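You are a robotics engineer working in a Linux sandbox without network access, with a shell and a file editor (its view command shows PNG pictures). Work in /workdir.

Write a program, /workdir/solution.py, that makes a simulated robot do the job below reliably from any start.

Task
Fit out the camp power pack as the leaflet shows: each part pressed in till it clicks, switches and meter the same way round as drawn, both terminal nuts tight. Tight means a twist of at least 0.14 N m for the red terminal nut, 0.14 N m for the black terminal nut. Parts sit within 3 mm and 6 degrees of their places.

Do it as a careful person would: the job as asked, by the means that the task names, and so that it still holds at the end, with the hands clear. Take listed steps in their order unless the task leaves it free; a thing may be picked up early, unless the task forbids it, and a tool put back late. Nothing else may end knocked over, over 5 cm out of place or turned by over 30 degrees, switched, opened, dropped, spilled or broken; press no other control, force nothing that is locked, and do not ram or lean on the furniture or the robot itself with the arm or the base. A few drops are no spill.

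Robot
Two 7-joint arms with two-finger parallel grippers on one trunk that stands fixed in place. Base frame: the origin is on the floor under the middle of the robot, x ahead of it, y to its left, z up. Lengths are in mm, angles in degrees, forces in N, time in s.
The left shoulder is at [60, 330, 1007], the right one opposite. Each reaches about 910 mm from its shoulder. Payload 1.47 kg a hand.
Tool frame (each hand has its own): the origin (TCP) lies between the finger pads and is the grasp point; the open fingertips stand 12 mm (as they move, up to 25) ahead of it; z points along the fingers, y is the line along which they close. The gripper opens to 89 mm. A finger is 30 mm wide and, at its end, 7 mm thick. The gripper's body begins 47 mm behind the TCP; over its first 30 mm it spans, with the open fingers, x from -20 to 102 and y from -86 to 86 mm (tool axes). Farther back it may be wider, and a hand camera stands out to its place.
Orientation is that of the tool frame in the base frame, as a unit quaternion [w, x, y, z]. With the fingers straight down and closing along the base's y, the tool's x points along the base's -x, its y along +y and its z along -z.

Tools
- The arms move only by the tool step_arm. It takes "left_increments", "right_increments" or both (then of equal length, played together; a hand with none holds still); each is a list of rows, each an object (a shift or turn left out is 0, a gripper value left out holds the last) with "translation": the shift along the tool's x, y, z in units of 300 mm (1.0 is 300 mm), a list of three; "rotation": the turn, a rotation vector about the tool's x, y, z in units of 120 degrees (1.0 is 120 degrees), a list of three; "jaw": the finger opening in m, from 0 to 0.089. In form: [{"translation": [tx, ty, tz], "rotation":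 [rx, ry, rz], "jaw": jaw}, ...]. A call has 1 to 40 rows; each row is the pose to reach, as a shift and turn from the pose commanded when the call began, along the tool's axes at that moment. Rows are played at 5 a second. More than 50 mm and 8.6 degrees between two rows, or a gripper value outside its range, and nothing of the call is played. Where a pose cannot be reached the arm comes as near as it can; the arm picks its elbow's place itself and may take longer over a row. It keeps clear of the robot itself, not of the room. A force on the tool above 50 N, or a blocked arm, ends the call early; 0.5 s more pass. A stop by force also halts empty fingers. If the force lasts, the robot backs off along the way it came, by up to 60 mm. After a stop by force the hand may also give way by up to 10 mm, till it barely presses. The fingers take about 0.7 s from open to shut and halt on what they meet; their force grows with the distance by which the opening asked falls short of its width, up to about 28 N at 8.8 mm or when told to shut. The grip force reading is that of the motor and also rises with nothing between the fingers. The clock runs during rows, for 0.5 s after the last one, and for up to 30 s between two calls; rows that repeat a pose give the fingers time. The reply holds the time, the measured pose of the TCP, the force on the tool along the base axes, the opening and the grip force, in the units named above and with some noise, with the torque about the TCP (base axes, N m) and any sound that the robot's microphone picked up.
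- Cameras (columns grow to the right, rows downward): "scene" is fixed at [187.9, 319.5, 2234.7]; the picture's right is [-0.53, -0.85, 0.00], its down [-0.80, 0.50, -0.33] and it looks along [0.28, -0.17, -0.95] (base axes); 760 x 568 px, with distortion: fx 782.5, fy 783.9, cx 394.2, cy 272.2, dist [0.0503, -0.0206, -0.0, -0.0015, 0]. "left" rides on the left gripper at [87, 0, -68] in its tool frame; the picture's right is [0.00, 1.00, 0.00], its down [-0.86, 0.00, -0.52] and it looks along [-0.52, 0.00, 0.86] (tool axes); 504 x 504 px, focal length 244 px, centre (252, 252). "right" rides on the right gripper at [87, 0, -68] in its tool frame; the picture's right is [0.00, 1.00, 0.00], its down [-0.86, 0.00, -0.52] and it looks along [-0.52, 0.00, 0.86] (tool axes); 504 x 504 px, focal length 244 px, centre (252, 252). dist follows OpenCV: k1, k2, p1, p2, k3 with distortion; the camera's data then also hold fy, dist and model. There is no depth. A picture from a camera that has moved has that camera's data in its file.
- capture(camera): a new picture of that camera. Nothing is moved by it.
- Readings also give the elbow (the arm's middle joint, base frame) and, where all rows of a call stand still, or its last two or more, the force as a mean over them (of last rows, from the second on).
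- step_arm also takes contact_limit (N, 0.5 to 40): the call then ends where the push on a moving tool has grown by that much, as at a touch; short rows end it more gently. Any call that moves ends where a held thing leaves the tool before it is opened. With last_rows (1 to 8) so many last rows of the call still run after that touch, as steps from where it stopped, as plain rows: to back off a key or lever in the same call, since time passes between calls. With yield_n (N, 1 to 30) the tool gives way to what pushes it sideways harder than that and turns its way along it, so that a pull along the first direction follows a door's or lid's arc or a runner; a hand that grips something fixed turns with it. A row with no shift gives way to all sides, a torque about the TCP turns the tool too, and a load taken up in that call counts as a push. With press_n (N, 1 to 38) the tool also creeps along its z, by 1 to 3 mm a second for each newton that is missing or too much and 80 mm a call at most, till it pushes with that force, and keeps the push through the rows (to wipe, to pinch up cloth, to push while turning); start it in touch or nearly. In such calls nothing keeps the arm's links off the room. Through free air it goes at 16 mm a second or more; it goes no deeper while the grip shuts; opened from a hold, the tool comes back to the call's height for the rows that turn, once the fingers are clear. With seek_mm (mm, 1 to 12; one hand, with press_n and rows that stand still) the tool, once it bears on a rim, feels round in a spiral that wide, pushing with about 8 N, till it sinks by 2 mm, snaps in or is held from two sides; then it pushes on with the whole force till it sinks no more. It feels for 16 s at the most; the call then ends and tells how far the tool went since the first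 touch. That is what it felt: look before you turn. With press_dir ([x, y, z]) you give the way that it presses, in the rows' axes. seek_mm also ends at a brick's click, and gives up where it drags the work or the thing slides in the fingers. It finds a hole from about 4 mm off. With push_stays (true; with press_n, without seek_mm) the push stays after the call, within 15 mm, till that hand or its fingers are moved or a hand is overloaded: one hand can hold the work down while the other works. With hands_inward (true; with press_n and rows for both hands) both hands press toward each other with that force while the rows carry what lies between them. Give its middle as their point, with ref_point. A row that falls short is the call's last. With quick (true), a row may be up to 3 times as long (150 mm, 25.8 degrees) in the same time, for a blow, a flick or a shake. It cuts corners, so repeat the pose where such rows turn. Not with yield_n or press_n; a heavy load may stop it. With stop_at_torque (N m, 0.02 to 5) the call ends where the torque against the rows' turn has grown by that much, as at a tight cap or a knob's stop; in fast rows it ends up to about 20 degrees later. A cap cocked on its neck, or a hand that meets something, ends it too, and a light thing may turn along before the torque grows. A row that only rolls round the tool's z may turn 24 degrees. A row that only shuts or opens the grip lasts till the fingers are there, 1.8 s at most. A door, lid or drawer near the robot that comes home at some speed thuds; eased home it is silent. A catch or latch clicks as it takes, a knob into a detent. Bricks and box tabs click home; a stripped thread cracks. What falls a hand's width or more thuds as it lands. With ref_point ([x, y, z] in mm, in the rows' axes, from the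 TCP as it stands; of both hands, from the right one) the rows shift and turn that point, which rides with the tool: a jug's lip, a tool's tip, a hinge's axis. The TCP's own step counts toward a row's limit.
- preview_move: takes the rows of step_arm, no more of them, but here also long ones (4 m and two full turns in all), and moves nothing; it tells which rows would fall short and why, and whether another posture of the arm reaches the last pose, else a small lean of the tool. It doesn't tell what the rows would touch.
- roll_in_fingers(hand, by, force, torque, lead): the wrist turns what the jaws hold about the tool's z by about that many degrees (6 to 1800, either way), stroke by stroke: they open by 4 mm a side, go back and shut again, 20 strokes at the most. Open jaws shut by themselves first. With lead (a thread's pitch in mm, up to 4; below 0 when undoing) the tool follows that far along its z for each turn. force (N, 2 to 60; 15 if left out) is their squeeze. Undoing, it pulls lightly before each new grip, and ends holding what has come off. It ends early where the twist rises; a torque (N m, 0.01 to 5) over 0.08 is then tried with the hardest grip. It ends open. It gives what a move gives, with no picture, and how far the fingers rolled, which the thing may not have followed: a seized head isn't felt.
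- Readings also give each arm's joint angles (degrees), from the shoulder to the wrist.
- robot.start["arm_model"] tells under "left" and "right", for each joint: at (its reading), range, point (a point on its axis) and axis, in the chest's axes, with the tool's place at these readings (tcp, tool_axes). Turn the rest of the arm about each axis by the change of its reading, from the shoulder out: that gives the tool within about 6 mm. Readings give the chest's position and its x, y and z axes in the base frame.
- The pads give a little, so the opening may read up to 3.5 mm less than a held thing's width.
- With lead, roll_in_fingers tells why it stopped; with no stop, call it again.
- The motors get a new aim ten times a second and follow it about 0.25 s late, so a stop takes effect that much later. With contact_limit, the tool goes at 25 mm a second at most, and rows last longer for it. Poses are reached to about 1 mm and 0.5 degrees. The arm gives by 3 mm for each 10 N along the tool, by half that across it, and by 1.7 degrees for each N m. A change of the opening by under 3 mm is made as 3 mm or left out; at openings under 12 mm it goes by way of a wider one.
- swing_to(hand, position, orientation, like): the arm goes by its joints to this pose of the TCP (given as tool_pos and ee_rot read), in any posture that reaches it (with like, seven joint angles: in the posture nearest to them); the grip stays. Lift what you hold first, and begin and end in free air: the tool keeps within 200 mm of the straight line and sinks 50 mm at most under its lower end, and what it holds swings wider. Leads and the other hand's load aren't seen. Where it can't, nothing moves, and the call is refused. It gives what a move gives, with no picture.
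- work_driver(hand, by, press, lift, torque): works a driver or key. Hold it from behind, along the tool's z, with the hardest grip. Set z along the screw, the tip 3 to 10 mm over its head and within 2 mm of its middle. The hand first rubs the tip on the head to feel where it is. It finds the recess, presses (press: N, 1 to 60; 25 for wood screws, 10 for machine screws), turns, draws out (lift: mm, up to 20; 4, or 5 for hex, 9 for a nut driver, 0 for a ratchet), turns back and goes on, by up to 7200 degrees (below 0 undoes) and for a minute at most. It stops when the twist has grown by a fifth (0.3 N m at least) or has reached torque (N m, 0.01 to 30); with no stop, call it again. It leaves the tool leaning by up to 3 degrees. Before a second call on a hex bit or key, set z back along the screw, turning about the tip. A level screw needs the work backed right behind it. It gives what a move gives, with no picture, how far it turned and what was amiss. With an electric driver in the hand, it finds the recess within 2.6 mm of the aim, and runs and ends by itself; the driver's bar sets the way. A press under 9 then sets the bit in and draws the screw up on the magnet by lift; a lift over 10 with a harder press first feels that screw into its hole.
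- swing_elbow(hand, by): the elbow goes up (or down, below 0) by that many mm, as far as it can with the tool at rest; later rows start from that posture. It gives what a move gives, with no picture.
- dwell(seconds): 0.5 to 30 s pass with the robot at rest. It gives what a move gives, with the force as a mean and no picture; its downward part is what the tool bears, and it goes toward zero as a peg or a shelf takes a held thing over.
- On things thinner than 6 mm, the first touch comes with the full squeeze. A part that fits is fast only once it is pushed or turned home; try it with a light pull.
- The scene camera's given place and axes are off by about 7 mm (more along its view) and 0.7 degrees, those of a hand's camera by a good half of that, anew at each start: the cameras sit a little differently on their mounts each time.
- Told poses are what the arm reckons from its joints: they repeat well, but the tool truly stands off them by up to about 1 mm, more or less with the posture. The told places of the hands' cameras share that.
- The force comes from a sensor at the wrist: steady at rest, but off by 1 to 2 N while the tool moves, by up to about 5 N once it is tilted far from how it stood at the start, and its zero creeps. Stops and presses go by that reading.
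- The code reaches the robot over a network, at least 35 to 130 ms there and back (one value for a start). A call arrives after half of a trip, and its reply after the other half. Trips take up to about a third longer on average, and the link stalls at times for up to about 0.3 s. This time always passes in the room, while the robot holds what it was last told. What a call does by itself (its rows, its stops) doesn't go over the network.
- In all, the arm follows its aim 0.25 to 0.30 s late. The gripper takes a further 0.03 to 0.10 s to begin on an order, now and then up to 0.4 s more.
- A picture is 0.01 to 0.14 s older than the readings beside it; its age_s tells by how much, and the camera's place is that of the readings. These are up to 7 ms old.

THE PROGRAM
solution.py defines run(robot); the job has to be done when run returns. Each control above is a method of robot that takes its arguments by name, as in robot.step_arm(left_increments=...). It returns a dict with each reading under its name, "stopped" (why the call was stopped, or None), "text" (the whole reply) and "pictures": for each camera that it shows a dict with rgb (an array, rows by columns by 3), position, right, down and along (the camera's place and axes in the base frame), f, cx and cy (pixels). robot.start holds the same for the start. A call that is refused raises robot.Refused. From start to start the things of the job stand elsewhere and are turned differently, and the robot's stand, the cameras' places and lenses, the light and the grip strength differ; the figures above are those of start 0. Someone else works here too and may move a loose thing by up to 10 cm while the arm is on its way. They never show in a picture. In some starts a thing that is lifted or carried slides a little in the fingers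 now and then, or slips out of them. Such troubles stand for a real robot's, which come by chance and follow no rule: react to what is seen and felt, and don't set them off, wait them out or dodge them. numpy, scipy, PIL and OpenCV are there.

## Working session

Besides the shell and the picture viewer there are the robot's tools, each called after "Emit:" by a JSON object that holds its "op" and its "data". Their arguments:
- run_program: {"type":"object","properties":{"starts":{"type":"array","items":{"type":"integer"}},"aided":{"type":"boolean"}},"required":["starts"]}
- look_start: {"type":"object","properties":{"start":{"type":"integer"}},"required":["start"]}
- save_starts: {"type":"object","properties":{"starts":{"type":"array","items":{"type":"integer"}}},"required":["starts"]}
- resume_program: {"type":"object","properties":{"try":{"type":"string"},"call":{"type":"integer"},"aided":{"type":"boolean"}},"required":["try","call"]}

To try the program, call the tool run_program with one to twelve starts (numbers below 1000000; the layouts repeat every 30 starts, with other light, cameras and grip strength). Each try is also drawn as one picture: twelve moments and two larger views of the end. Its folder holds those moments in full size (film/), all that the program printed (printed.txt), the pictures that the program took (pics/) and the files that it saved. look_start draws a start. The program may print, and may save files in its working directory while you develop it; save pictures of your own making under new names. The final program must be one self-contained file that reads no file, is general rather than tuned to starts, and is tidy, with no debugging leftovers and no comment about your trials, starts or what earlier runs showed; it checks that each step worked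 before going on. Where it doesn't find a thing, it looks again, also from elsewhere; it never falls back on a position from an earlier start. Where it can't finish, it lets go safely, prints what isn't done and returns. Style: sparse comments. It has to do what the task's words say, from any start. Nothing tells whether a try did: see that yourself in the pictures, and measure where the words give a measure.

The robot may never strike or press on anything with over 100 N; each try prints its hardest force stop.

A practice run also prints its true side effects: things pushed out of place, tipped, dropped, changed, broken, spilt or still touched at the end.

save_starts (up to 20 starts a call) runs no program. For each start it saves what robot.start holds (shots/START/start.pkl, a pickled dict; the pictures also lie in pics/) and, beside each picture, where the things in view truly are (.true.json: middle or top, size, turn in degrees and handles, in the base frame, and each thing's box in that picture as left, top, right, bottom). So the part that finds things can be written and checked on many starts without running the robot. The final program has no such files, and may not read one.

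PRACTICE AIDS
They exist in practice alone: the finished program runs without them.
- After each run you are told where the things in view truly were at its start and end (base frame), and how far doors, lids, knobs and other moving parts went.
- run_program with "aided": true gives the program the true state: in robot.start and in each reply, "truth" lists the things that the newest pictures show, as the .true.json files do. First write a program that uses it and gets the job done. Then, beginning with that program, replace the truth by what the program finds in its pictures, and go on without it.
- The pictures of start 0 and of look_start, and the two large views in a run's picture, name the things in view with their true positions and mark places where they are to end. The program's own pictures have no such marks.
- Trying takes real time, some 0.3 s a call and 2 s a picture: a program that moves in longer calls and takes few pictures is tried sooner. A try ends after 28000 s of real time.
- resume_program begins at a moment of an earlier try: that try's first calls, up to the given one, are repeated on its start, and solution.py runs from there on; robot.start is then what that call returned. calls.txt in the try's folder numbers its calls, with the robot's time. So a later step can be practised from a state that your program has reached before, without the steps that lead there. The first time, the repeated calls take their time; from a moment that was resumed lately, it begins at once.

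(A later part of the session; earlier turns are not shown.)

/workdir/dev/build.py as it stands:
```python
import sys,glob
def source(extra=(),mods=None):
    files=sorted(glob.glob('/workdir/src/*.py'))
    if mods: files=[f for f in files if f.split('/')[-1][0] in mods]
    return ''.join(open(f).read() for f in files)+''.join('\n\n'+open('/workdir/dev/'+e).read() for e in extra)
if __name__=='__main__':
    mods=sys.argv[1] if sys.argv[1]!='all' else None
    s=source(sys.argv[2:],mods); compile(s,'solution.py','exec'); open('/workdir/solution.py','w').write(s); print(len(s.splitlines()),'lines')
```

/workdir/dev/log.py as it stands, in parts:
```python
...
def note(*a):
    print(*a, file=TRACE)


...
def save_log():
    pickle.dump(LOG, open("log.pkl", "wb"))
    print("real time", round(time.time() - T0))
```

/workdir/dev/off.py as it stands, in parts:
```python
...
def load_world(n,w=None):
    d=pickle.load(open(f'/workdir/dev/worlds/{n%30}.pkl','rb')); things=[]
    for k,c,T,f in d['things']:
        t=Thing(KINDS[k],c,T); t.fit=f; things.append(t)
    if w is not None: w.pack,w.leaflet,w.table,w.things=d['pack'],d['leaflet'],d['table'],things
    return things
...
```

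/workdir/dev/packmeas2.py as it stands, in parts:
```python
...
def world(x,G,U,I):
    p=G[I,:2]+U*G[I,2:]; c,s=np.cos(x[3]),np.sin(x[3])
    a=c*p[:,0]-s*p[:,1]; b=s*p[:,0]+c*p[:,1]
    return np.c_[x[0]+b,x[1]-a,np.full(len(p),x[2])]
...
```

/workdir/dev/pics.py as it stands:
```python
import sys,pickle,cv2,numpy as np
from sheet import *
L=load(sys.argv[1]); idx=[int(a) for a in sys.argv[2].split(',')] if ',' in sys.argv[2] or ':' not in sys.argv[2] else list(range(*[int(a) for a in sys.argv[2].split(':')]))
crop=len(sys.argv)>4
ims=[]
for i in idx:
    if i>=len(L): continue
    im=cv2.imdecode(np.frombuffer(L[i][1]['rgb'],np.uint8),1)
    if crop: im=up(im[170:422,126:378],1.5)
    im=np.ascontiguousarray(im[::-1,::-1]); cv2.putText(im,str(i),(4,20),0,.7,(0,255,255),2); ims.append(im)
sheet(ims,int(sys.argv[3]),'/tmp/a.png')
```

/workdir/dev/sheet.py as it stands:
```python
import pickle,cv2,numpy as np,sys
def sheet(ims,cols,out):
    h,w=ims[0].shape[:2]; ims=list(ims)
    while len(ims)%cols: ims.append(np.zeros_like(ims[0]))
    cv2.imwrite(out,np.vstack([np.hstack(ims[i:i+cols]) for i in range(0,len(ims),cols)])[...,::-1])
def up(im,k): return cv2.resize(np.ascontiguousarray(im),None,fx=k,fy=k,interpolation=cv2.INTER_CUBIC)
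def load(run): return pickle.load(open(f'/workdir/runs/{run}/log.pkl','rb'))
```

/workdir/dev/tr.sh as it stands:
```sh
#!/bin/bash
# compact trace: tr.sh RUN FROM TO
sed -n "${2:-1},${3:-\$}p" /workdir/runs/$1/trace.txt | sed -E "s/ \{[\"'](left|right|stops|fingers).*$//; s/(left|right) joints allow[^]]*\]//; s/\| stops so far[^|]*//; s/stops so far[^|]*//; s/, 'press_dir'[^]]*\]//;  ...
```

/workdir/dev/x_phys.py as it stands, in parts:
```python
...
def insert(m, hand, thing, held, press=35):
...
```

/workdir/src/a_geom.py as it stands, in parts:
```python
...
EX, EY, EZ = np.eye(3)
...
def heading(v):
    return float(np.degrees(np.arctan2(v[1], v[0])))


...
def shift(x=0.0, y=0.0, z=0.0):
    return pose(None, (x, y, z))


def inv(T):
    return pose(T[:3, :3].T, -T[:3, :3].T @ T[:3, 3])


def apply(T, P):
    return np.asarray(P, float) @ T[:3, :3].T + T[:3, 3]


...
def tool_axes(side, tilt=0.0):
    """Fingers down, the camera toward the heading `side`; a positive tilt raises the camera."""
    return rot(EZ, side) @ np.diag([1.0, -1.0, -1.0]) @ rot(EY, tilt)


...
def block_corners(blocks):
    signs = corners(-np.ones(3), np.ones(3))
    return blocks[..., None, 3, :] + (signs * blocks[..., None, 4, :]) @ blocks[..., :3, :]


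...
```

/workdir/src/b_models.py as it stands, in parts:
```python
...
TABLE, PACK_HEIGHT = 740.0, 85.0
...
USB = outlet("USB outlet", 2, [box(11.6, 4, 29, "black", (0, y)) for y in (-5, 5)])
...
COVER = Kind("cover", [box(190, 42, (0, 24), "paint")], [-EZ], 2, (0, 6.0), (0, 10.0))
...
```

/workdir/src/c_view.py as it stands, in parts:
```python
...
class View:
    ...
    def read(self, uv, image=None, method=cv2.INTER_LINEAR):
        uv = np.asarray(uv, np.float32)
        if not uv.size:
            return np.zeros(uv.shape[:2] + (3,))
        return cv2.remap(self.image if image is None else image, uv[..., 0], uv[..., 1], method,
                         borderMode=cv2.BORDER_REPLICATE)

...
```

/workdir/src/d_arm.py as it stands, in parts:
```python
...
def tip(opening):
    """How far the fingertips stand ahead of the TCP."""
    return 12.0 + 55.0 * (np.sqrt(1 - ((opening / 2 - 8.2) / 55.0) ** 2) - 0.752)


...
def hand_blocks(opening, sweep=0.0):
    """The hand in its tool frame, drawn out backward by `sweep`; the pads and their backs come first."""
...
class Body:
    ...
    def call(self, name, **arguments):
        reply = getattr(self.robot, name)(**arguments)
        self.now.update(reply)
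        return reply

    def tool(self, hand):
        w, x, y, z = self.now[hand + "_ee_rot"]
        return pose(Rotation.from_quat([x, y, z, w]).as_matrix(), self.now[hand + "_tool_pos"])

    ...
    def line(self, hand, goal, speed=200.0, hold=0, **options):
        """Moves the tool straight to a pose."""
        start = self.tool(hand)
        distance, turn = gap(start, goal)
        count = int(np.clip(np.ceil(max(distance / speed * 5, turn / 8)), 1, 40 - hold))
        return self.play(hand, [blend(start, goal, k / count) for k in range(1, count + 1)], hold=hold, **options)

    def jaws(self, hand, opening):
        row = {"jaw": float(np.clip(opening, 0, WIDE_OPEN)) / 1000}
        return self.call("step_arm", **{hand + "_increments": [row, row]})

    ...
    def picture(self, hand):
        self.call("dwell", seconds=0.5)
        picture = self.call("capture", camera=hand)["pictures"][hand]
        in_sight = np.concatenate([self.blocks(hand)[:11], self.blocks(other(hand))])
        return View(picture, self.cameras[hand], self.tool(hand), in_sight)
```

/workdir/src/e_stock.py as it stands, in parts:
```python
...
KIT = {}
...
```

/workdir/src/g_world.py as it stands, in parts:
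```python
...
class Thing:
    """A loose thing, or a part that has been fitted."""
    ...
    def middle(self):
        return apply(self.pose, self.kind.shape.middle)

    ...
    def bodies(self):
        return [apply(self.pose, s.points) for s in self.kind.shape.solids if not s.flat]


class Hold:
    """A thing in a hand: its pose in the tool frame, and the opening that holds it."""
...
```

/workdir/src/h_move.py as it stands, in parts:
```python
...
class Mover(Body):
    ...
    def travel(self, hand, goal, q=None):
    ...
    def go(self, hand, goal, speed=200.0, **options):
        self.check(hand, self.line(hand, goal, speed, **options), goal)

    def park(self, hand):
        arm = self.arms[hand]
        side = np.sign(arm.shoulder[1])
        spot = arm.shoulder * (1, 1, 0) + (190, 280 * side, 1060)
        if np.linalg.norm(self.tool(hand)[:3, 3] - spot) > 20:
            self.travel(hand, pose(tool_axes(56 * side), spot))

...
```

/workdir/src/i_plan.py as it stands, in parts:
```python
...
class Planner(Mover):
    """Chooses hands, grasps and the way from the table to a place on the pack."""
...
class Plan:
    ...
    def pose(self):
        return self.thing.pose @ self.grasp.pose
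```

```bash
cd /workdir; python - <<'E'
import sys,pickle; sys.path.insert(0,'dev')
from off import *
d=pickle.load(open('dev/worlds/1.pkl','rb'))
for t in load_world(1): print(t,t.middle.round(),round(heading(t.pose[:3,0])),end='; ')
open('dev/x_w1.py','w').write(f'''def world1(m):
    m.cameras["left"].offset = np.array([-3.3138, -.051, 6.4029, .0052, .0027, -.0066])
    m.cameras["right"].offset = np.array([-.8258, -3.7159, 4.7645, -.0021, -.0032, -.0009])
    w = m.world
    w.pack, w.leaflet, w.table = np.array({d['pack'].tolist()}), np.array({d['leaflet'].tolist()}), np.array({d['table'].tolist()})
    kinds = {{k.name: k for k in KIT}}
    w.things = [Thing(kinds[k], c, np.array(T)) for k, c, T in {[(k,c,T.tolist()) for k,c,T,f in d['things']]}]
    return {{str(t): t for t in w.things}}
''')
E
cat > dev/x_drag.py <<'E'
def raw(m, hand, d, n=1, hold=0, **kw):
    t = m.tool(hand)[:3, :3].T @ np.array(d, float) / 300
    rows = [dict(translation=(t * k / n).tolist()) for k in range(1, n + 1)]
    return m.call("step_arm", **{hand + "_increments": rows + rows[-1:] * hold}, **kw)


def run(robot):
    m = Planner(robot)
    P = world1(m)
    try:
        for h, name, lean, d in (("left", "green switch", 0, (0, 70, 0)), ("left", "red switch", 28, (0, 70, 0)), ("left", "blue fuse", 0, (0, 70, 0)), ("left", "clear cover", 0, (0, 60, 0)),
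                                 ("right", "blue USB outlet", 28, (0, -70, 0)), ("right", "red key", 0, (0, -60, 0))):
            t = P[name]
            m.jaws(h, 0)
            R = tool_axes(0, lean)
            c = block_corners(hand_blocks(0.0)[:2]).reshape(-1, 3) @ R.T
            low = c[c[:, 2] < c[:, 2].min() + 0.5].mean(0)
            top = max(b[:, 2].max() for b in t.bodies())
            goal = pose(R, np.r_[t.middle[:2], top] - low)
            m.travel(h, shift(z=25) @ goal)
            m.picture(h)
            raw(m, h, (0, 0, -32), n=8, contact_limit=3)
            note(name, "over top", m.tool(h)[2, 3] - goal[2, 3])
            raw(m, h, d, n=8, hold=2)
            m.picture(h)
            raw(m, h, (0, 0, 40), n=2)
            t.pose = shift(*d) @ t.pose
        h, t = "left", P["clear cover"]
        m.park("right")
        along = t.pose[:3, 0] * np.sign(t.pose[1, 0])
        R = tool_axes(heading(-along), 46)
        m.jaws(h, 60)
        goal = pose(R, t.middle * (1, 1, 0) + 70 * along + (TABLE + 14) * EZ) @ shift(z=-tip(42))
        m.travel(h, goal @ shift(z=-75))
        m.picture(h)
        m.line(h, goal, 60, contact_limit=5)
        m.jaws(h, 30)
        m.world.things.remove(t)
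        m.held[h] = Hold(t, inv(m.tool(h)) @ t.pose, 42)
        m.go(h, shift(z=200) @ m.tool(h))
        m.picture(h)
        R = tool_axes(0, 44)
        pts = apply(m.held[h].pose, COVER.shape.points) @ R.T
        note("stick", pts.round())
        low = pts[np.argsort(pts[:, 2])[:4]]
        s = P["blue switch"]
        goal = pose(R, s.middle * (1, 1, 0) + (0, -48, TABLE + 3 + low[:, 2].mean() - low[:, 2].min()) - low.mean(0))
        m.travel(h, shift(z=60) @ goal)
        m.line(h, goal, 60, contact_limit=4)
        m.picture(h)
        for k in range(2):
            raw(m, h, (0, 70, 0), n=8, hold=2)
            m.picture(h)
    finally:
        save_log()
E
python dev/build.py all log.py x_w1.py x_drag.py
```

```text
wood rack [299. 275. 751.] 90; wood block [ 470. -445.  752.] 0; clear cover [466. 235. 752.] 97; orange fuse [223. 175. 745.] -180; yellow switch [277. 486. 751.] 123; yellow fuse [551.  67. 745.] 111; yellow fuse [249. 289. 745.] -29; blue USB outlet [ 582. -478.  755.] 69; black lighter outlet [ 282. -356.  755.] -2; black lighter outlet [ 244. -285.  755.] 0; blue switch [594. 133. 751.] 162; green switch [365. 443. 751.] -16; red switch [571. 353. 751.] 147; red key [ 511. -553.  751.] -120; blue fuse [597. 210. 744.] 37; black nut [ 249. -444.  749.] -5; red fuse [390. 192. 745.] -153; green fuse [212. 303. 745.] 146; red nut [ 497. -265.  749.] -2; grey relay [ 402. -317.  754.] -118; grey relay [ 299. -527.  754.] -47; white volt meter [249. -27. 755.] -122; 1705 lines
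```

Emit:
{"op": "run_program", "data": {"starts": [1]}}

```text
start 1: the program crashed; ended at 93 s after 73 calls; force stops 0; side effects: none; picture: runs/023_start1/film.png
truly, at the start (base frame, mm): yellow blade fuse middle [552.0, 67.0, 744.0], turned 102.0 degrees; yellow blade fuse middle [250.0, 288.0, 744.0], turned 18.0 degrees; green blade fuse middle [212.0, 303.0, 744.0], turned 151.0 degrees; orange blade fuse middle [224.0, 174.0, 744.0], turned 174.0 degrees; red blade fuse middle [391.0, 191.0, 744.0], turned -102.0 degrees; blue blade fuse middle [599.0, 209.0, 744.0], turned 25.0 degrees; blue switch module middle [595.0, 132.0, 751.0], turned 161.0 degrees; yellow switch module middle [278.0, 487.0, 751.0], turned 122.0 degrees; green switch module middle [366.0, 443.0, 751.0], turned -17.0 degrees; red switch module middle [573.0, 352.0, 751.0], turned 146.0 degrees; lighter outlet middle [283.0, -355.0, 754.0], turned 106.0 degrees; lighter outlet middle [243.0, -285.0, 754.0], turned -127.0 degrees; usb outlet middle [582.0, -478.0, 754.0], turned 68.0 degrees; volt meter middle [250.0, -26.0, 754.0], turned -122.0 degrees; grey relay middle [401.0, -317.0, 754.0], turned -4.0 degrees; grey relay middle [299.0, -527.0, 754.0], turned -116.0 degrees
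truly, at the end (base frame, mm): yellow blade fuse middle [552.0, 67.0, 744.0], turned 102.0 degrees; yellow blade fuse middle [250.0, 288.0, 744.0], turned 18.0 degrees; green blade fuse middle [212.0, 303.0, 744.0], turned 151.0 degrees; orange blade fuse middle [224.0, 174.0, 744.0], turned 174.0 degrees; red blade fuse middle [391.0, 191.0, 744.0], turned -102.0 degrees; blue blade fuse middle [599.0, 216.0, 744.0], turned 25.0 degrees; blue switch module middle [595.0, 132.0, 751.0], turned 161.0 degrees; yellow switch module middle [278.0, 487.0, 751.0], turned 122.0 degrees; green switch module middle [369.0, 451.0, 751.0], turned -16.0 degrees; red switch module middle [573.0, 352.0, 751.0], turned 146.0 degrees; lighter outlet middle [283.0, -355.0, 754.0], turned 106.0 degrees; lighter outlet middle [243.0, -285.0, 754.0], turned -127.0 degrees; usb outlet middle [583.0, -489.0, 755.0], turned 68.0 degrees; volt meter middle [250.0, -26.0, 754.0], turned -122.0 degrees; grey relay middle [401.0, -317.0, 754.0], turned -4.0 degrees; grey relay middle [299.0, -527.0, 754.0], turned -116.0 degrees
real time 90
Traceback (most recent call last):
  File "solution.py", line 1690, in run
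    m.go(h, shift(z=200) @ m.tool(h))
    ~~~~^^^^^^^^^^^^^^^^^^^^^^^^^^^^^
  File "solution.py", line 1288, in go
    self.check(hand, self.line(hand, goal, speed, **options), goal)
    ~~~~~~~~~~^^^^^^^^^^^^^^^^^^^^^^^^^^^^^^^^^^^^^^^^^^^^^^^^^^^^^
  File "solution.py", line 1283, in check
    raise Trouble(f"the {hold.thing} slipped out of the fingers")
<run_path>.Trouble: the clear cover slipped out of the fingers
```

```bash
cd /workdir; bash dev/tr.sh 023_start1 | grep -v picture | cut -c1-130; cd dev; python pics.py 023_start1 0:13 5 c
```

```text
1 [2|1]  l  p=[444.1, 129.3, 1051.0] f=[0.0, 0.1, 0.0] o=0.0/23.0  
2 [5|4] swing l  p=[364.9, 443.7, 860.1] f=[-0.2, -0.1, 0.0] o=0.0/22.3  
3 [6|5]  l  p=[364.5, 442.4, 815.8] f=[0.2, 0.2, -0.2] o=0.0/23.1  
6 [9|9]  l {contact_limit: 3} p=[364.5, 442.3, 789.8] f=[0.0, 0.2, 0.1] o=0.0/23.6 TOUCH 
green switch over top -0.4831616114922781
7 [12|11]  l  p=[365.0, 512.8, 789.0] f=[-0.1, -0.2, 0.1] o=0.0/22.6  
10 [14|14]  l  p=[364.2, 512.6, 829.0] f=[-0.1, -0.2, -0.4] o=0.0/22.9  
11 [15|14]  l  p=[364.7, 512.7, 829.4] f=[-0.2, -0.2, 0.0] o=0.0/22.4  
12 [16|15]  l  p=[365.4, 513.1, 860.1] f=[0.2, 0.1, 0.0] o=0.0/22.6  
13 [17|16] swing l  p=[573.1, 352.5, 859.9] f=[0.1, 0.1, 0.0] o=0.0/22.2  
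14 [18|18]  l  p=[571.9, 353.3, 818.8] f=[-0.2, 0.2, 0.1] o=0.0/22.9  
17 [22|21]  l {contact_limit: 3} p=[572.3, 353.6, 791.9] f=[-0.1, -0.1, 0.0] o=0.0/22.7 TOUCH 
red switch over top -2.4960618383950077
18 [24|23]  l  p=[572.8, 423.2, 792.1] f=[-0.2, 0.1, 0.1] o=0.0/22.8  
21 [26|25]  l  p=[572.2, 423.5, 831.9] f=[0.0, 0.1, 0.0] o=0.0/22.2  
22 [27|26]  l  p=[572.2, 423.1, 831.9] f=[-0.1, -0.1, 0.0] o=0.0/22.8  
23 [28|27]  l  p=[571.2, 423.1, 861.4] f=[-0.4, 0.1, -0.5] o=0.0/22.8  
24 [30|28] swing l  p=[597.7, 209.5, 862.1] f=[0.1, -0.2, 0.0] o=0.0/22.6  
25 [31|29]  l  p=[598.1, 209.7, 799.1] f=[-0.4, 0.0, 0.3] o=0.0/22.1  
28 [34|33]  l {contact_limit: 3} p=[596.8, 209.8, 773.1] f=[0.0, 0.2, 0.5] o=0.0/22.0 TOUCH 
blue fuse over top -0.9252235396520518
29 [37|35]  l  p=[597.2, 279.9, 772.9] f=[0.0, 0.1, 0.1] o=0.0/23.5  
32 [39|38]  l  p=[596.9, 279.8, 812.8] f=[-0.1, 0.1, -0.1] o=0.0/22.6  
33 [40|39]  l  p=[597.3, 279.7, 812.8] f=[-0.2, 0.1, 0.1] o=0.0/22.5  
34 [41|39]  l  p=[596.3, 280.0, 844.0] f=[0.1, -0.1, -0.1] o=0.0/22.7  
35 [42|41] swing l  p=[465.2, 235.1, 843.9] f=[0.1, 0.0, 0.2] o=0.0/22.4  
36 [43|41]  l  p=[466.3, 235.2, 814.1] f=[-0.4, -0.1, 0.3] o=0.0/22.9  
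39 [46|45]  l {contact_limit: 3} p=[466.2, 235.4, 788.1] f=[-0.1, -0.1, 1.3] o=0.0/21.7 TOUCH 
clear cover over top -0.925332722664848
40 [49|47]  l  p=[466.3, 295.5, 788.2] f=[0.0, -0.2, 0.0] o=0.0/22.3  
43 [51|49]  l  p=[465.9, 295.4, 828.0] f=[-0.2, 0.0, 0.2] o=0.0/22.0  
44 [53|51]  r  p=[421.0, -192.1, 1040.0] f=[0.2, 0.0, -0.2] o=0.0/18.6  
45 [56|54] swing r  p=[583.7, -477.9, 868.1] f=[-0.7, -0.4, 0.5] o=0.0/19.1  
46 [57|55]  r  p=[583.1, -477.3, 823.1] f=[-0.7, 0.1, 0.1] o=0.0/18.8  
49 [60|59]  r {contact_limit: 3} p=[583.8, -478.1, 797.3] f=[-0.7, -0.3, 0.7] o=0.0/19.1 TOUCH 
blue USB outlet over top -0.8382374125717433
50 [62|61]  r  p=[583.4, -547.5, 796.9] f=[-0.5, 0.0, 0.3] o=0.0/18.9  
53 [65|64]  r  p=[583.7, -547.3, 837.3] f=[-0.6, -0.1, 0.4] o=0.0/18.9  
54 [66|65]  r  p=[583.6, -547.6, 837.3] f=[-0.6, -0.2, 0.4] o=0.0/19.3  
55 [67|66] swing r  p=[510.7, -553.8, 837.4] f=[0.0, 0.1, 0.0] o=0.0/19.1  
56 [68|67]  r  p=[511.1, -552.9, 815.7] f=[0.0, 0.1, 0.1] o=0.0/18.6  
59 [72|71]  r {contact_limit: 3} p=[511.7, -553.2, 787.8] f=[0.1, -0.2, 0.7] o=0.0/22.5 TOUCH 
red key over top -2.5491692198720557
60 [74|73]  r  p=[510.8, -612.7, 787.9] f=[-0.1, 0.0, -0.1] o=0.0/18.9  
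63 [76|75]  r  p=[511.0, -612.7, 827.3] f=[0.0, -0.1, -0.3] o=0.0/19.0  
64 [78|77] swing r  p=[249.3, -610.2, 1060.2] f=[0.1, 0.2, -0.1] o=0.0/18.8  
65 [80|78]  l  p=[466.1, 295.2, 828.3] f=[-0.2, 0.0, 0.0] o=60.0/0.1  
66 [80|79]  l  p=[465.9, 295.1, 859.0] f=[0.1, 0.1, 0.6] o=60.0/0.1  
67 [84|82] swing l  p=[449.3, 435.4, 858.7] f=[-0.3, -0.3, 0.0] o=60.0/0.0  
68 [85|83]  l  p=[450.2, 435.9, 822.6] f=[0.2, -0.4, 0.0] o=60.0/0.1  
71 [90|87]  l {contact_limit: 5} p=[456.0, 382.2, 770.4] f=[0.2, -0.3, 0.1] o=60.0/0.1  
72 [91|88]  l  p=[456.0, 382.1, 770.4] f=[0.2, -0.4, 0.1] o=30.0/0.1  
73 [93|90]  l  p=[455.8, 382.0, 971.1] f=[0.2, -0.5, -0.1] o=30.0/0.0  
```

View /tmp/a.png

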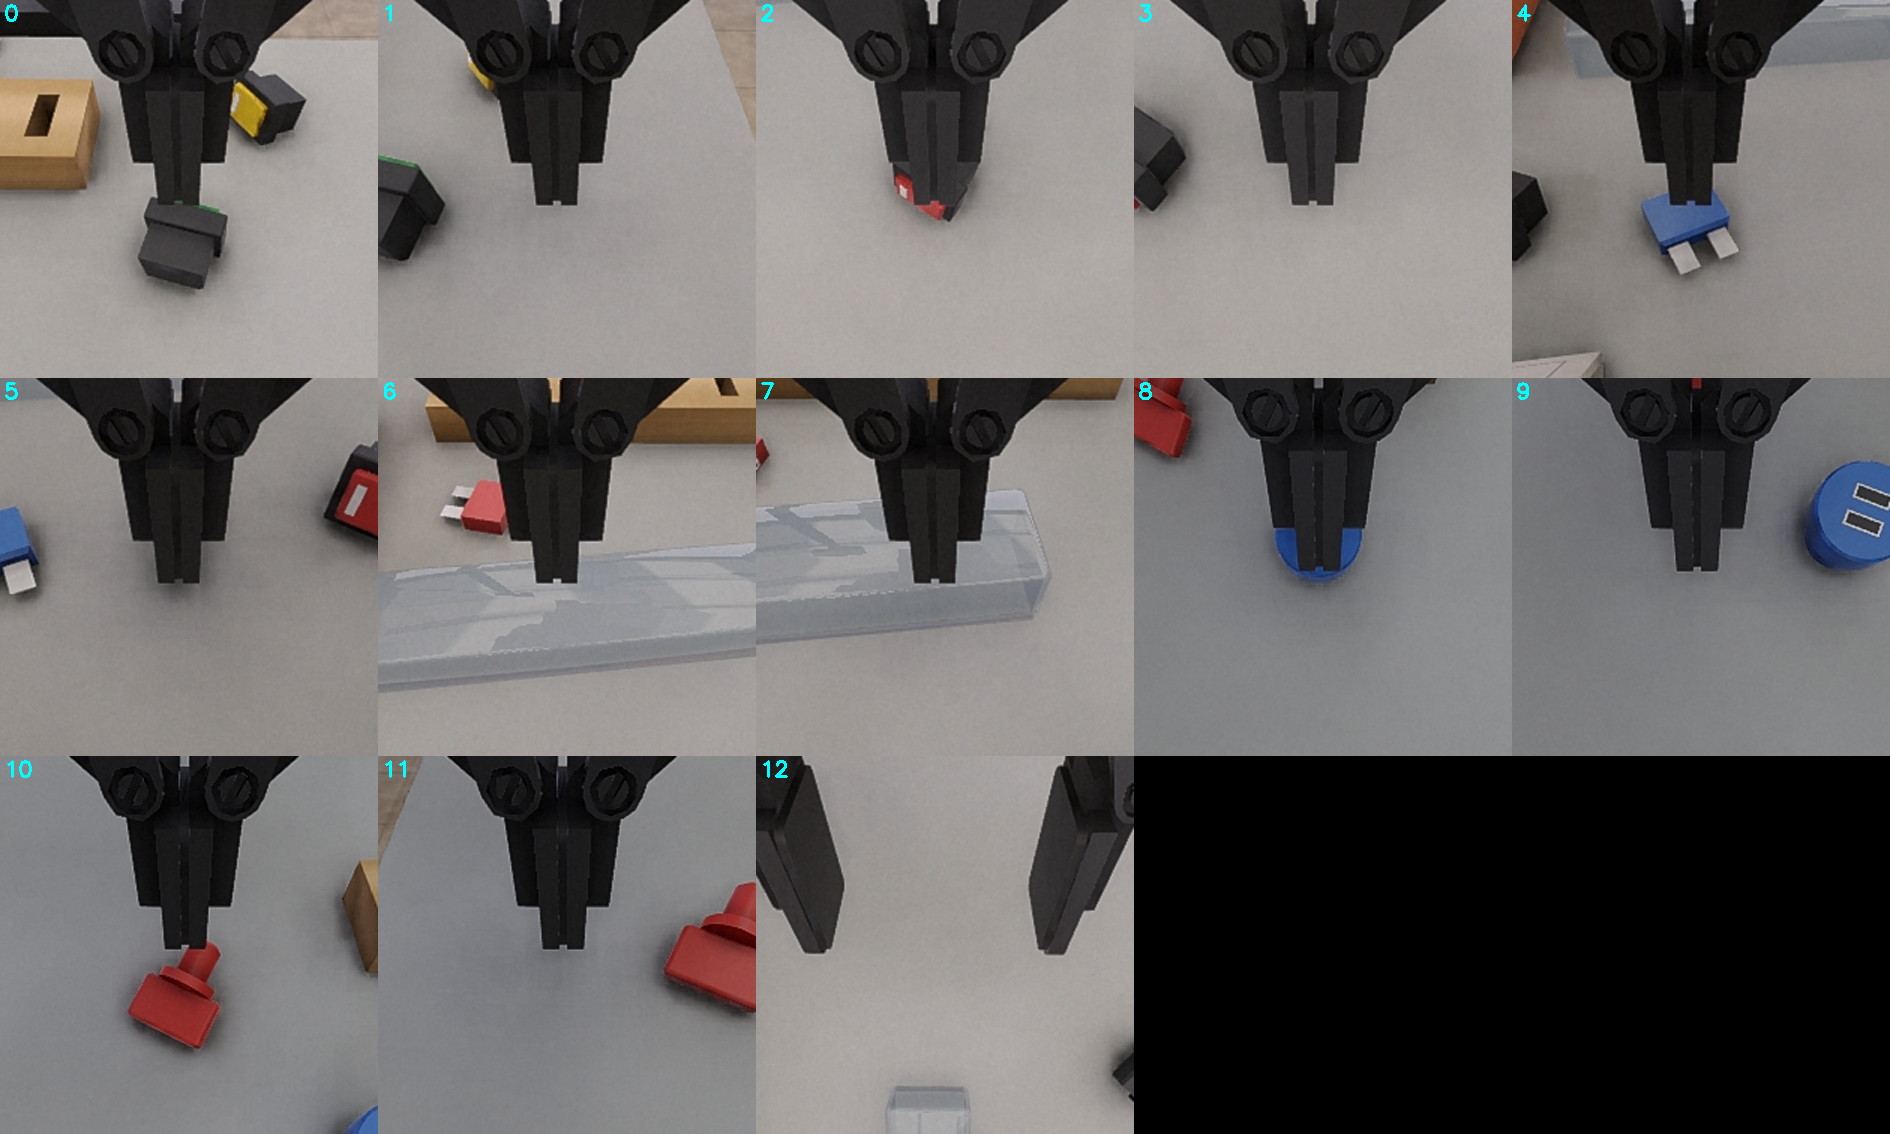

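```bash
cd /workdir; python - <<'E'
p='dev/x_drag.py'; s=open(p).read()
s=s.replace('''            m.picture(h)
            raw(m, h, (0, 0, -32)''','''            raw(m, h, (0, 0, -32)''')
s=s.replace('''            raw(m, h, d, n=8, hold=2)
            m.picture(h)
''','''            raw(m, h, (0, 0, -2.0), hold=2)
            raw(m, h, np.array(d) / 2, n=5, hold=2)
            raw(m, h, np.array(d) / 2, n=5, hold=2)
''')
s=s.replace('''            t.pose = shift(*d) @ t.pose
''','''            t.pose = shift(*d) @ t.pose
            m.picture(h)
''').replace('("left", "clear cover", 0, (0, 60, 0)),','').replace('("right", "red key", 0, (0, -60, 0))','("right", "red key", 0, (0, -40, 0))')
s=s.replace('''        for k in range(2):
            raw(m, h, (0, 70, 0), n=8, hold=2)
            m.picture(h)
''','''        for k in range(2):
            raw(m, h, (0, 50, 0), n=8, hold=2)
            m.picture(h)
        raw(m, h, (0, -10, 80), n=4)
        s = P["red fuse"]
        goal = pose(R, s.middle * (1, 1, 0) + (0, -44, TABLE + 2 + low[:, 2].mean() - low[:, 2].min()) - low.mean(0))
        m.travel(h, shift(z=60) @ goal)
        m.line(h, goal, 60, contact_limit=4)
        for k in range(2):
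            raw(m, h, (0, 70, 0), n=8, hold=2)
            m.picture(h)
''')
open(p,'w').write(s)
E
python dev/build.py all log.py x_w1.py x_drag.py
```

```text
1714 lines
```

Emit:
{"op": "run_program", "data": {"starts": [1]}}

```text
start 1: the program crashed; ended at 97 s after 69 calls; force stops 0; side effects: pack cover is still touched; pack cover does not stay where it was left; picture: runs/024_start1/film.png
truly, at the start (base frame, mm): yellow blade fuse middle [552.0, 67.0, 744.0], turned 102.0 degrees; yellow blade fuse middle [250.0, 288.0, 744.0], turned 18.0 degrees; green blade fuse middle [212.0, 303.0, 744.0], turned 151.0 degrees; orange blade fuse middle [224.0, 174.0, 744.0], turned 174.0 degrees; red blade fuse middle [391.0, 191.0, 744.0], turned -102.0 degrees; blue blade fuse middle [599.0, 209.0, 744.0], turned 25.0 degrees; blue switch module middle [595.0, 132.0, 751.0], turned 161.0 degrees; yellow switch module middle [278.0, 487.0, 751.0], turned 122.0 degrees; green switch module middle [366.0, 443.0, 751.0], turned -17.0 degrees; red switch module middle [573.0, 352.0, 751.0], turned 146.0 degrees; lighter outlet middle [283.0, -355.0, 754.0], turned 106.0 degrees; lighter outlet middle [243.0, -285.0, 754.0], turned -127.0 degrees; usb outlet middle [582.0, -478.0, 754.0], turned 68.0 degrees; volt meter middle [250.0, -26.0, 754.0], turned -122.0 degrees; grey relay middle [401.0, -317.0, 754.0], turned -4.0 degrees; grey relay middle [299.0, -527.0, 754.0], turned -116.0 degrees
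truly, at the end (base frame, mm): yellow blade fuse middle [552.0, 67.0, 744.0], turned 102.0 degrees; yellow blade fuse middle [250.0, 288.0, 744.0], turned 18.0 degrees; green blade fuse middle [212.0, 303.0, 744.0], turned 151.0 degrees; orange blade fuse middle [224.0, 174.0, 744.0], turned 174.0 degrees; red blade fuse middle [391.0, 191.0, 744.0], turned -102.0 degrees; blue blade fuse middle [599.0, 268.0, 744.0], turned 25.0 degrees; blue switch module middle [595.0, 132.0, 751.0], turned 161.0 degrees; yellow switch module middle [278.0, 487.0, 751.0], turned 122.0 degrees; green switch module middle [367.0, 446.0, 751.0], turned -22.0 degrees; red switch module middle [573.0, 352.0, 751.0], turned 146.0 degrees; lighter outlet middle [283.0, -355.0, 754.0], turned 106.0 degrees; lighter outlet middle [243.0, -285.0, 754.0], turned -127.0 degrees; usb outlet middle [582.0, -550.0, 755.0], turned 68.0 degrees; volt meter middle [250.0, -26.0, 754.0], turned -122.0 degrees; grey relay middle [401.0, -317.0, 754.0], turned -4.0 degrees; grey relay middle [299.0, -527.0, 754.0], turned -116.0 degrees
real time 99
Traceback (most recent call last):
  File "solution.py", line 1699, in run
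    m.travel(h, shift(z=60) @ goal)
    ~~~~~~~~^^^^^^^^^^^^^^^^^^^^^^^
  File "solution.py", line 1258, in travel
    self.go(hand, goal)
    ~~~~~~~^^^^^^^^^^^^
  File "solution.py", line 1288, in go
    self.check(hand, self.line(hand, goal, speed, **options), goal)
    ~~~~~~~~~~^^^^^^^^^^^^^^^^^^^^^^^^^^^^^^^^^^^^^^^^^^^^^^^^^^^^^
  File "solution.py", line 1285, in check
    raise Trouble(f"the {hand} arm stopped short ({reply['stopped']})")
<run_path>.Trouble: the left arm stopped short (None)
```

```bash
cd /workdir; bash dev/tr.sh 024_start1 | grep -v picture | cut -c1-100 | awk '/over top/{c=4} c>0{print; c--}' ; tail -22 runs/024_start1/trace.txt | cut -c1-250 | grep -v '^ \['; cd dev; python - <<'E'
from sheet import *
import cv2,numpy as np
L=load('024_start1'); sheet([cv2.resize(cv2.imdecode(np.frombuffer(l[1]['rgb'],np.uint8),1)[::-1,::-1],(336,336)) for l in L[-2:]],2,'/tmp/a.png')
E
```

```text
green switch over top -0.5831616114921871
5 [9|9]  l  p=[365.3, 442.6, 789.6] f=[-1.5, -0.3, 5.4] o=0.0/21.9  
6 [11|11]  l  p=[365.0, 477.6, 787.1] f=[-0.1, -0.1, 0.1] o=0.0/23.4  
7 [13|12]  l  p=[364.9, 512.3, 787.6] f=[-0.1, 0.0, 0.1] o=0.0/23.2  
red switch over top -2.2960618383949623
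16 [23|21]  l  p=[572.4, 352.5, 792.2] f=[-0.8, -0.3, 3.9] o=0.0/23.1  
17 [25|23]  l  p=[572.5, 387.9, 790.1] f=[-0.1, 0.1, 0.3] o=0.0/22.6  
18 [27|24]  l  p=[572.4, 423.1, 789.9] f=[0.0, 0.1, -0.1] o=0.0/22.9  
blue fuse over top -0.8252235396520291
27 [37|34]  l  p=[598.1, 209.2, 773.2] f=[-1.1, 0.3, 3.9] o=0.0/22.3  
28 [39|36]  l  p=[598.8, 243.7, 773.4] f=[0.2, -1.0, 3.1] o=0.0/21.9  
29 [41|38]  l  p=[598.2, 278.7, 773.1] f=[-0.5, -1.6, 4.9] o=0.0/22.0  
blue USB outlet over top -0.8382374125717433
37 [52|50]  r  p=[583.8, -478.2, 797.3] f=[-1.6, 0.2, 4.0] o=0.0/22.2  
38 [54|51]  r  p=[584.5, -513.1, 797.4] f=[-0.1, 0.6, 3.5] o=0.0/19.6  
39 [56|53]  r  p=[583.2, -548.6, 797.6] f=[-0.8, 0.2, 3.9] o=0.0/21.7  
red key over top -2.5491692198720557
48 [66|64]  r  p=[511.4, -553.7, 787.6] f=[0.5, -0.4, 3.1] o=0.0/21.9  
49 [68|66]  r  p=[510.9, -573.1, 785.0] f=[0.0, -0.2, 0.0] o=0.0/18.9  
50 [70|68]  r  p=[510.5, -593.4, 785.4] f=[0.0, -0.2, 0.0] o=0.0/18.8  
   54 [73|71]  r  p=[510.7, -593.2, 869.9] f=[-0.1, 0.0, -0.2] o=0.0/18.6 q=[-29, 16, -2, 113, 0, 51, -31]  
   55 [74|72] swing r  p=[249.2, -610.0, 1060.1] f=[-0.2, 0.0, 0.0] o=0.0/18.5 q=[-55, -28, -1, 128, 0, 80, 0]  
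   56 [76|73]  l  p=[597.8, 279.3, 811.1] f=[-0.1, 0.0, -0.1] o=60.0/0.0 q=[6, 25, -1, 111, 1, 44, 5]  
   57 [77|74]  l  p=[597.0, 279.5, 882.8] f=[-0.1, -0.1, -0.2] o=60.0/0.0 q=[6, 18, -1, 108, 0, 54, 5]  
   58 [81|76] swing l  p=[449.9, 375.2, 882.8] f=[-0.1, -0.8, 0.1] o=60.0/0.2 q=[-28, 5, 0, 132, 45, 71, -138]  
   59 [82|77]  l  p=[449.2, 375.8, 822.9] f=[-0.2, -0.4, 0.4] o=60.0/0.1 q=[-28, 13, 0, 133, 48, 64, -145]  
   61 picture #5 left
   62 [86|82]  l {'contact_limit': 5} p=[455.4, 321.9, 770.1] f=[0.0, -0.3, 0.3] o=60.0/0.0 q=[-24, 20, 5, 136, 57, 55, -149]  
   63 [87|83]  l  p=[455.7, 322.1, 770.4] f=[-0.1, -0.3, 0.5] o=43.1/27.5 q=[-24, 19, 5, 136, 57, 54, -149]  
   64 [89|85]  l  p=[454.8, 322.1, 970.4] f=[0.2, -0.6, -0.7] o=43.1/27.4 q=[-25, -7, 2, 131, 45, 77, -125]  
   66 picture #6 left
stick [[ -8. -21. -30.]
   67 [94|92] swing l  p=[535.2, 294.9, 1100.1] f=[0.0, -0.2, -0.2] o=43.1/27.9 q=[1, 0, 3, 95, 0, 85, 1]  
   68 [96|96] swing l  p=[507.1, 85.3, 1018.9] f=[0.1, 0.1, -0.4] o=43.1/27.6 q=[35, -13, -2, 136, -53, 29, 75]  
   69 [97|99]  l  p=[511.9, 83.7, 849.8] f=[1.1, 1.9, 17.7] o=43.1/28.1 q=[30, 9, 1, 135, -102, 22, 126]  
```

View /tmp/a.png

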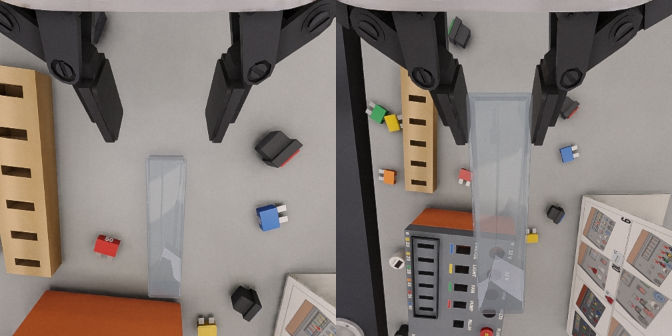

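```bash
cd /workdir; grep -h -o "heard[^|]*" runs/01[0-7]_start1/trace.txt | sed -E 's/[0-9.]+/N/g' | sort | uniq -c | sort -rn | head; grep -h -m3 "heard" runs/01[0-7]_start1/trace.txt | cut -c1-420 | head -4; bash dev/tr.sh 017_start1 | tail -32 | cut -c1-120
```

```text
      6 heard: snap
   127 [224|151]  r {'press_n': 38} p=[344.3, -42.2, 865.0] f=[-10.5, -11.8, 37.7] o=0.0/22.2 q=[40, -4, 5, 140, 1, 44, 44]  heard: snap
   16 [104|32]  r  p=[343.9, -44.3, 856.3] f=[2.1, 2.6, 21.1] o=8.7/27.8 q=[42, -3, 3, 140, 1, 42, 44]  heard: snap
   13 [215|181]  l  p=[411.1, -160.9, 867.5] f=[1.3, -2.3, 18.5] o=27.9/27.8 q=[51, 29, 3, 95, 1, 53, -37]  heard: snap
   19 [167|112]  r  p=[411.8, -9.7, 854.4] f=[1.9, 1.1, 22.1] o=23.9/27.7 q=[42, 11, 0, 123, 1, 48, 41]  heard: snap
101 [161|213]  r  p=[472.6, -123.8, 867.9] f=[0.2, -0.1, -0.1] o=38.4/0.2  
102 [162|214]  r  p=[472.7, -124.5, 868.3] f=[0.1, 0.2, -0.1] o=27.2/28.0  
103 [163|216]  r  p=[472.7, -124.5, 868.3] f=[0.6, -0.5, 3.2] o=27.2/27.5  
F [0. 0. 3.] torque [-0.01, 0.04, 0.02] tilt [-0.73 -0.08 -0.16]
104 [166|220]  r {stop_at_torque: 0.12} p=[473.4, -125.1, 868.0] f=[0.4, -0.2, 3.3] o=27.2/28.0  
depth 11 [-1.09  0.48 14.47] [-0.01, 0.02, 0.03] 0.0027503486836931708
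105 [168|225]  r {stop_at_torque: 0.12} p=[472.7, -124.7, 867.6] f=[0.6, 0.4, 0.3] o=26.8/27.8 stopped in row 9 (right h
depth 11 [ 0.27  1.46 14.06] [0.03, 0.01, -0.19] -88.37652184158043
107 picture #5 right
108 [171|230]  r  p=[472.7, -124.7, 867.6] f=[0.3, -0.2, -0.2] o=26.8/28.1  
depth [ 0.31  1.44 14.06] [0.02, -0.02, 0.17] -90.80765424708372
109 [172|233]  r  p=[472.8, -124.7, 867.6] f=[0.1, -0.1, 0.0] o=26.8/27.9  
depth [ 0.45  1.3  14.06] [0.03, -0.02, 0.2] -93.80740103237883
110 [173|235]  r  p=[472.8, -124.6, 867.5] f=[0.0, -0.3, 0.0] o=26.8/27.7  
depth [ 0.54  1.36 13.96] [0.04, 0.0, 0.25] -96.4827166141088
111 [174|237]  r  p=[472.8, -124.6, 867.5] f=[0.2, -0.2, -0.1] o=26.8/27.8  
depth [ 0.59  1.28 13.96] [0.04, -0.01, 0.21] -99.49078319064516
112 [175|239]  r  p=[472.8, -124.5, 867.5] f=[0.2, 0.1, -0.3] o=26.4/27.9  
depth [ 0.68  1.33 13.96] [0.02, -0.02, 0.31] -102.498588333764
113 [177|241]  r  p=[472.9, -124.3, 867.5] f=[0.7, 0.3, -0.1] o=26.8/28.3  
depth [ 0.9   1.42 13.96] [0.03, 0.0, 0.49] -105.20249173778758
114 [178|243]  r  p=[473.0, -124.2, 867.5] f=[0.7, 0.0, -0.2] o=27.2/27.9  
depth [ 1.14  1.37 13.96] [0.05, 0.03, 0.45] -108.22793298631548
115 [179|244]  r  p=[472.8, -124.7, 867.5] f=[0.3, -0.3, -0.2] o=27.6/27.8  
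depth [ 0.68  1.04 13.96] [0.0, 0.02, 0.44] -111.34594362039778
116 [180|246]  r  p=[472.9, -124.4, 867.5] f=[0.7, 0.2, 0.0] o=27.6/28.0  
depth [ 0.95  1.15 13.96] [0.04, -0.01, 0.37] -114.23742791378109
117 [181|248]  r  p=[473.0, -124.4, 867.5] f=[0.5, -0.1, -0.2] o=27.9/27.6  
depth [ 1.07  1.06 13.96] [0.02, 0.0, 0.33] -117.32256066255944
118 [182|249]  r  p=[473.0, -124.4, 867.5] f=[-0.1, -0.1, -0.2] o=44.8/0.1  
119 [183|249]  r  p=[472.8, -125.1, 897.6] f=[0.1, -0.2, -0.5] o=44.8/0.0  
121 picture #6 right
```

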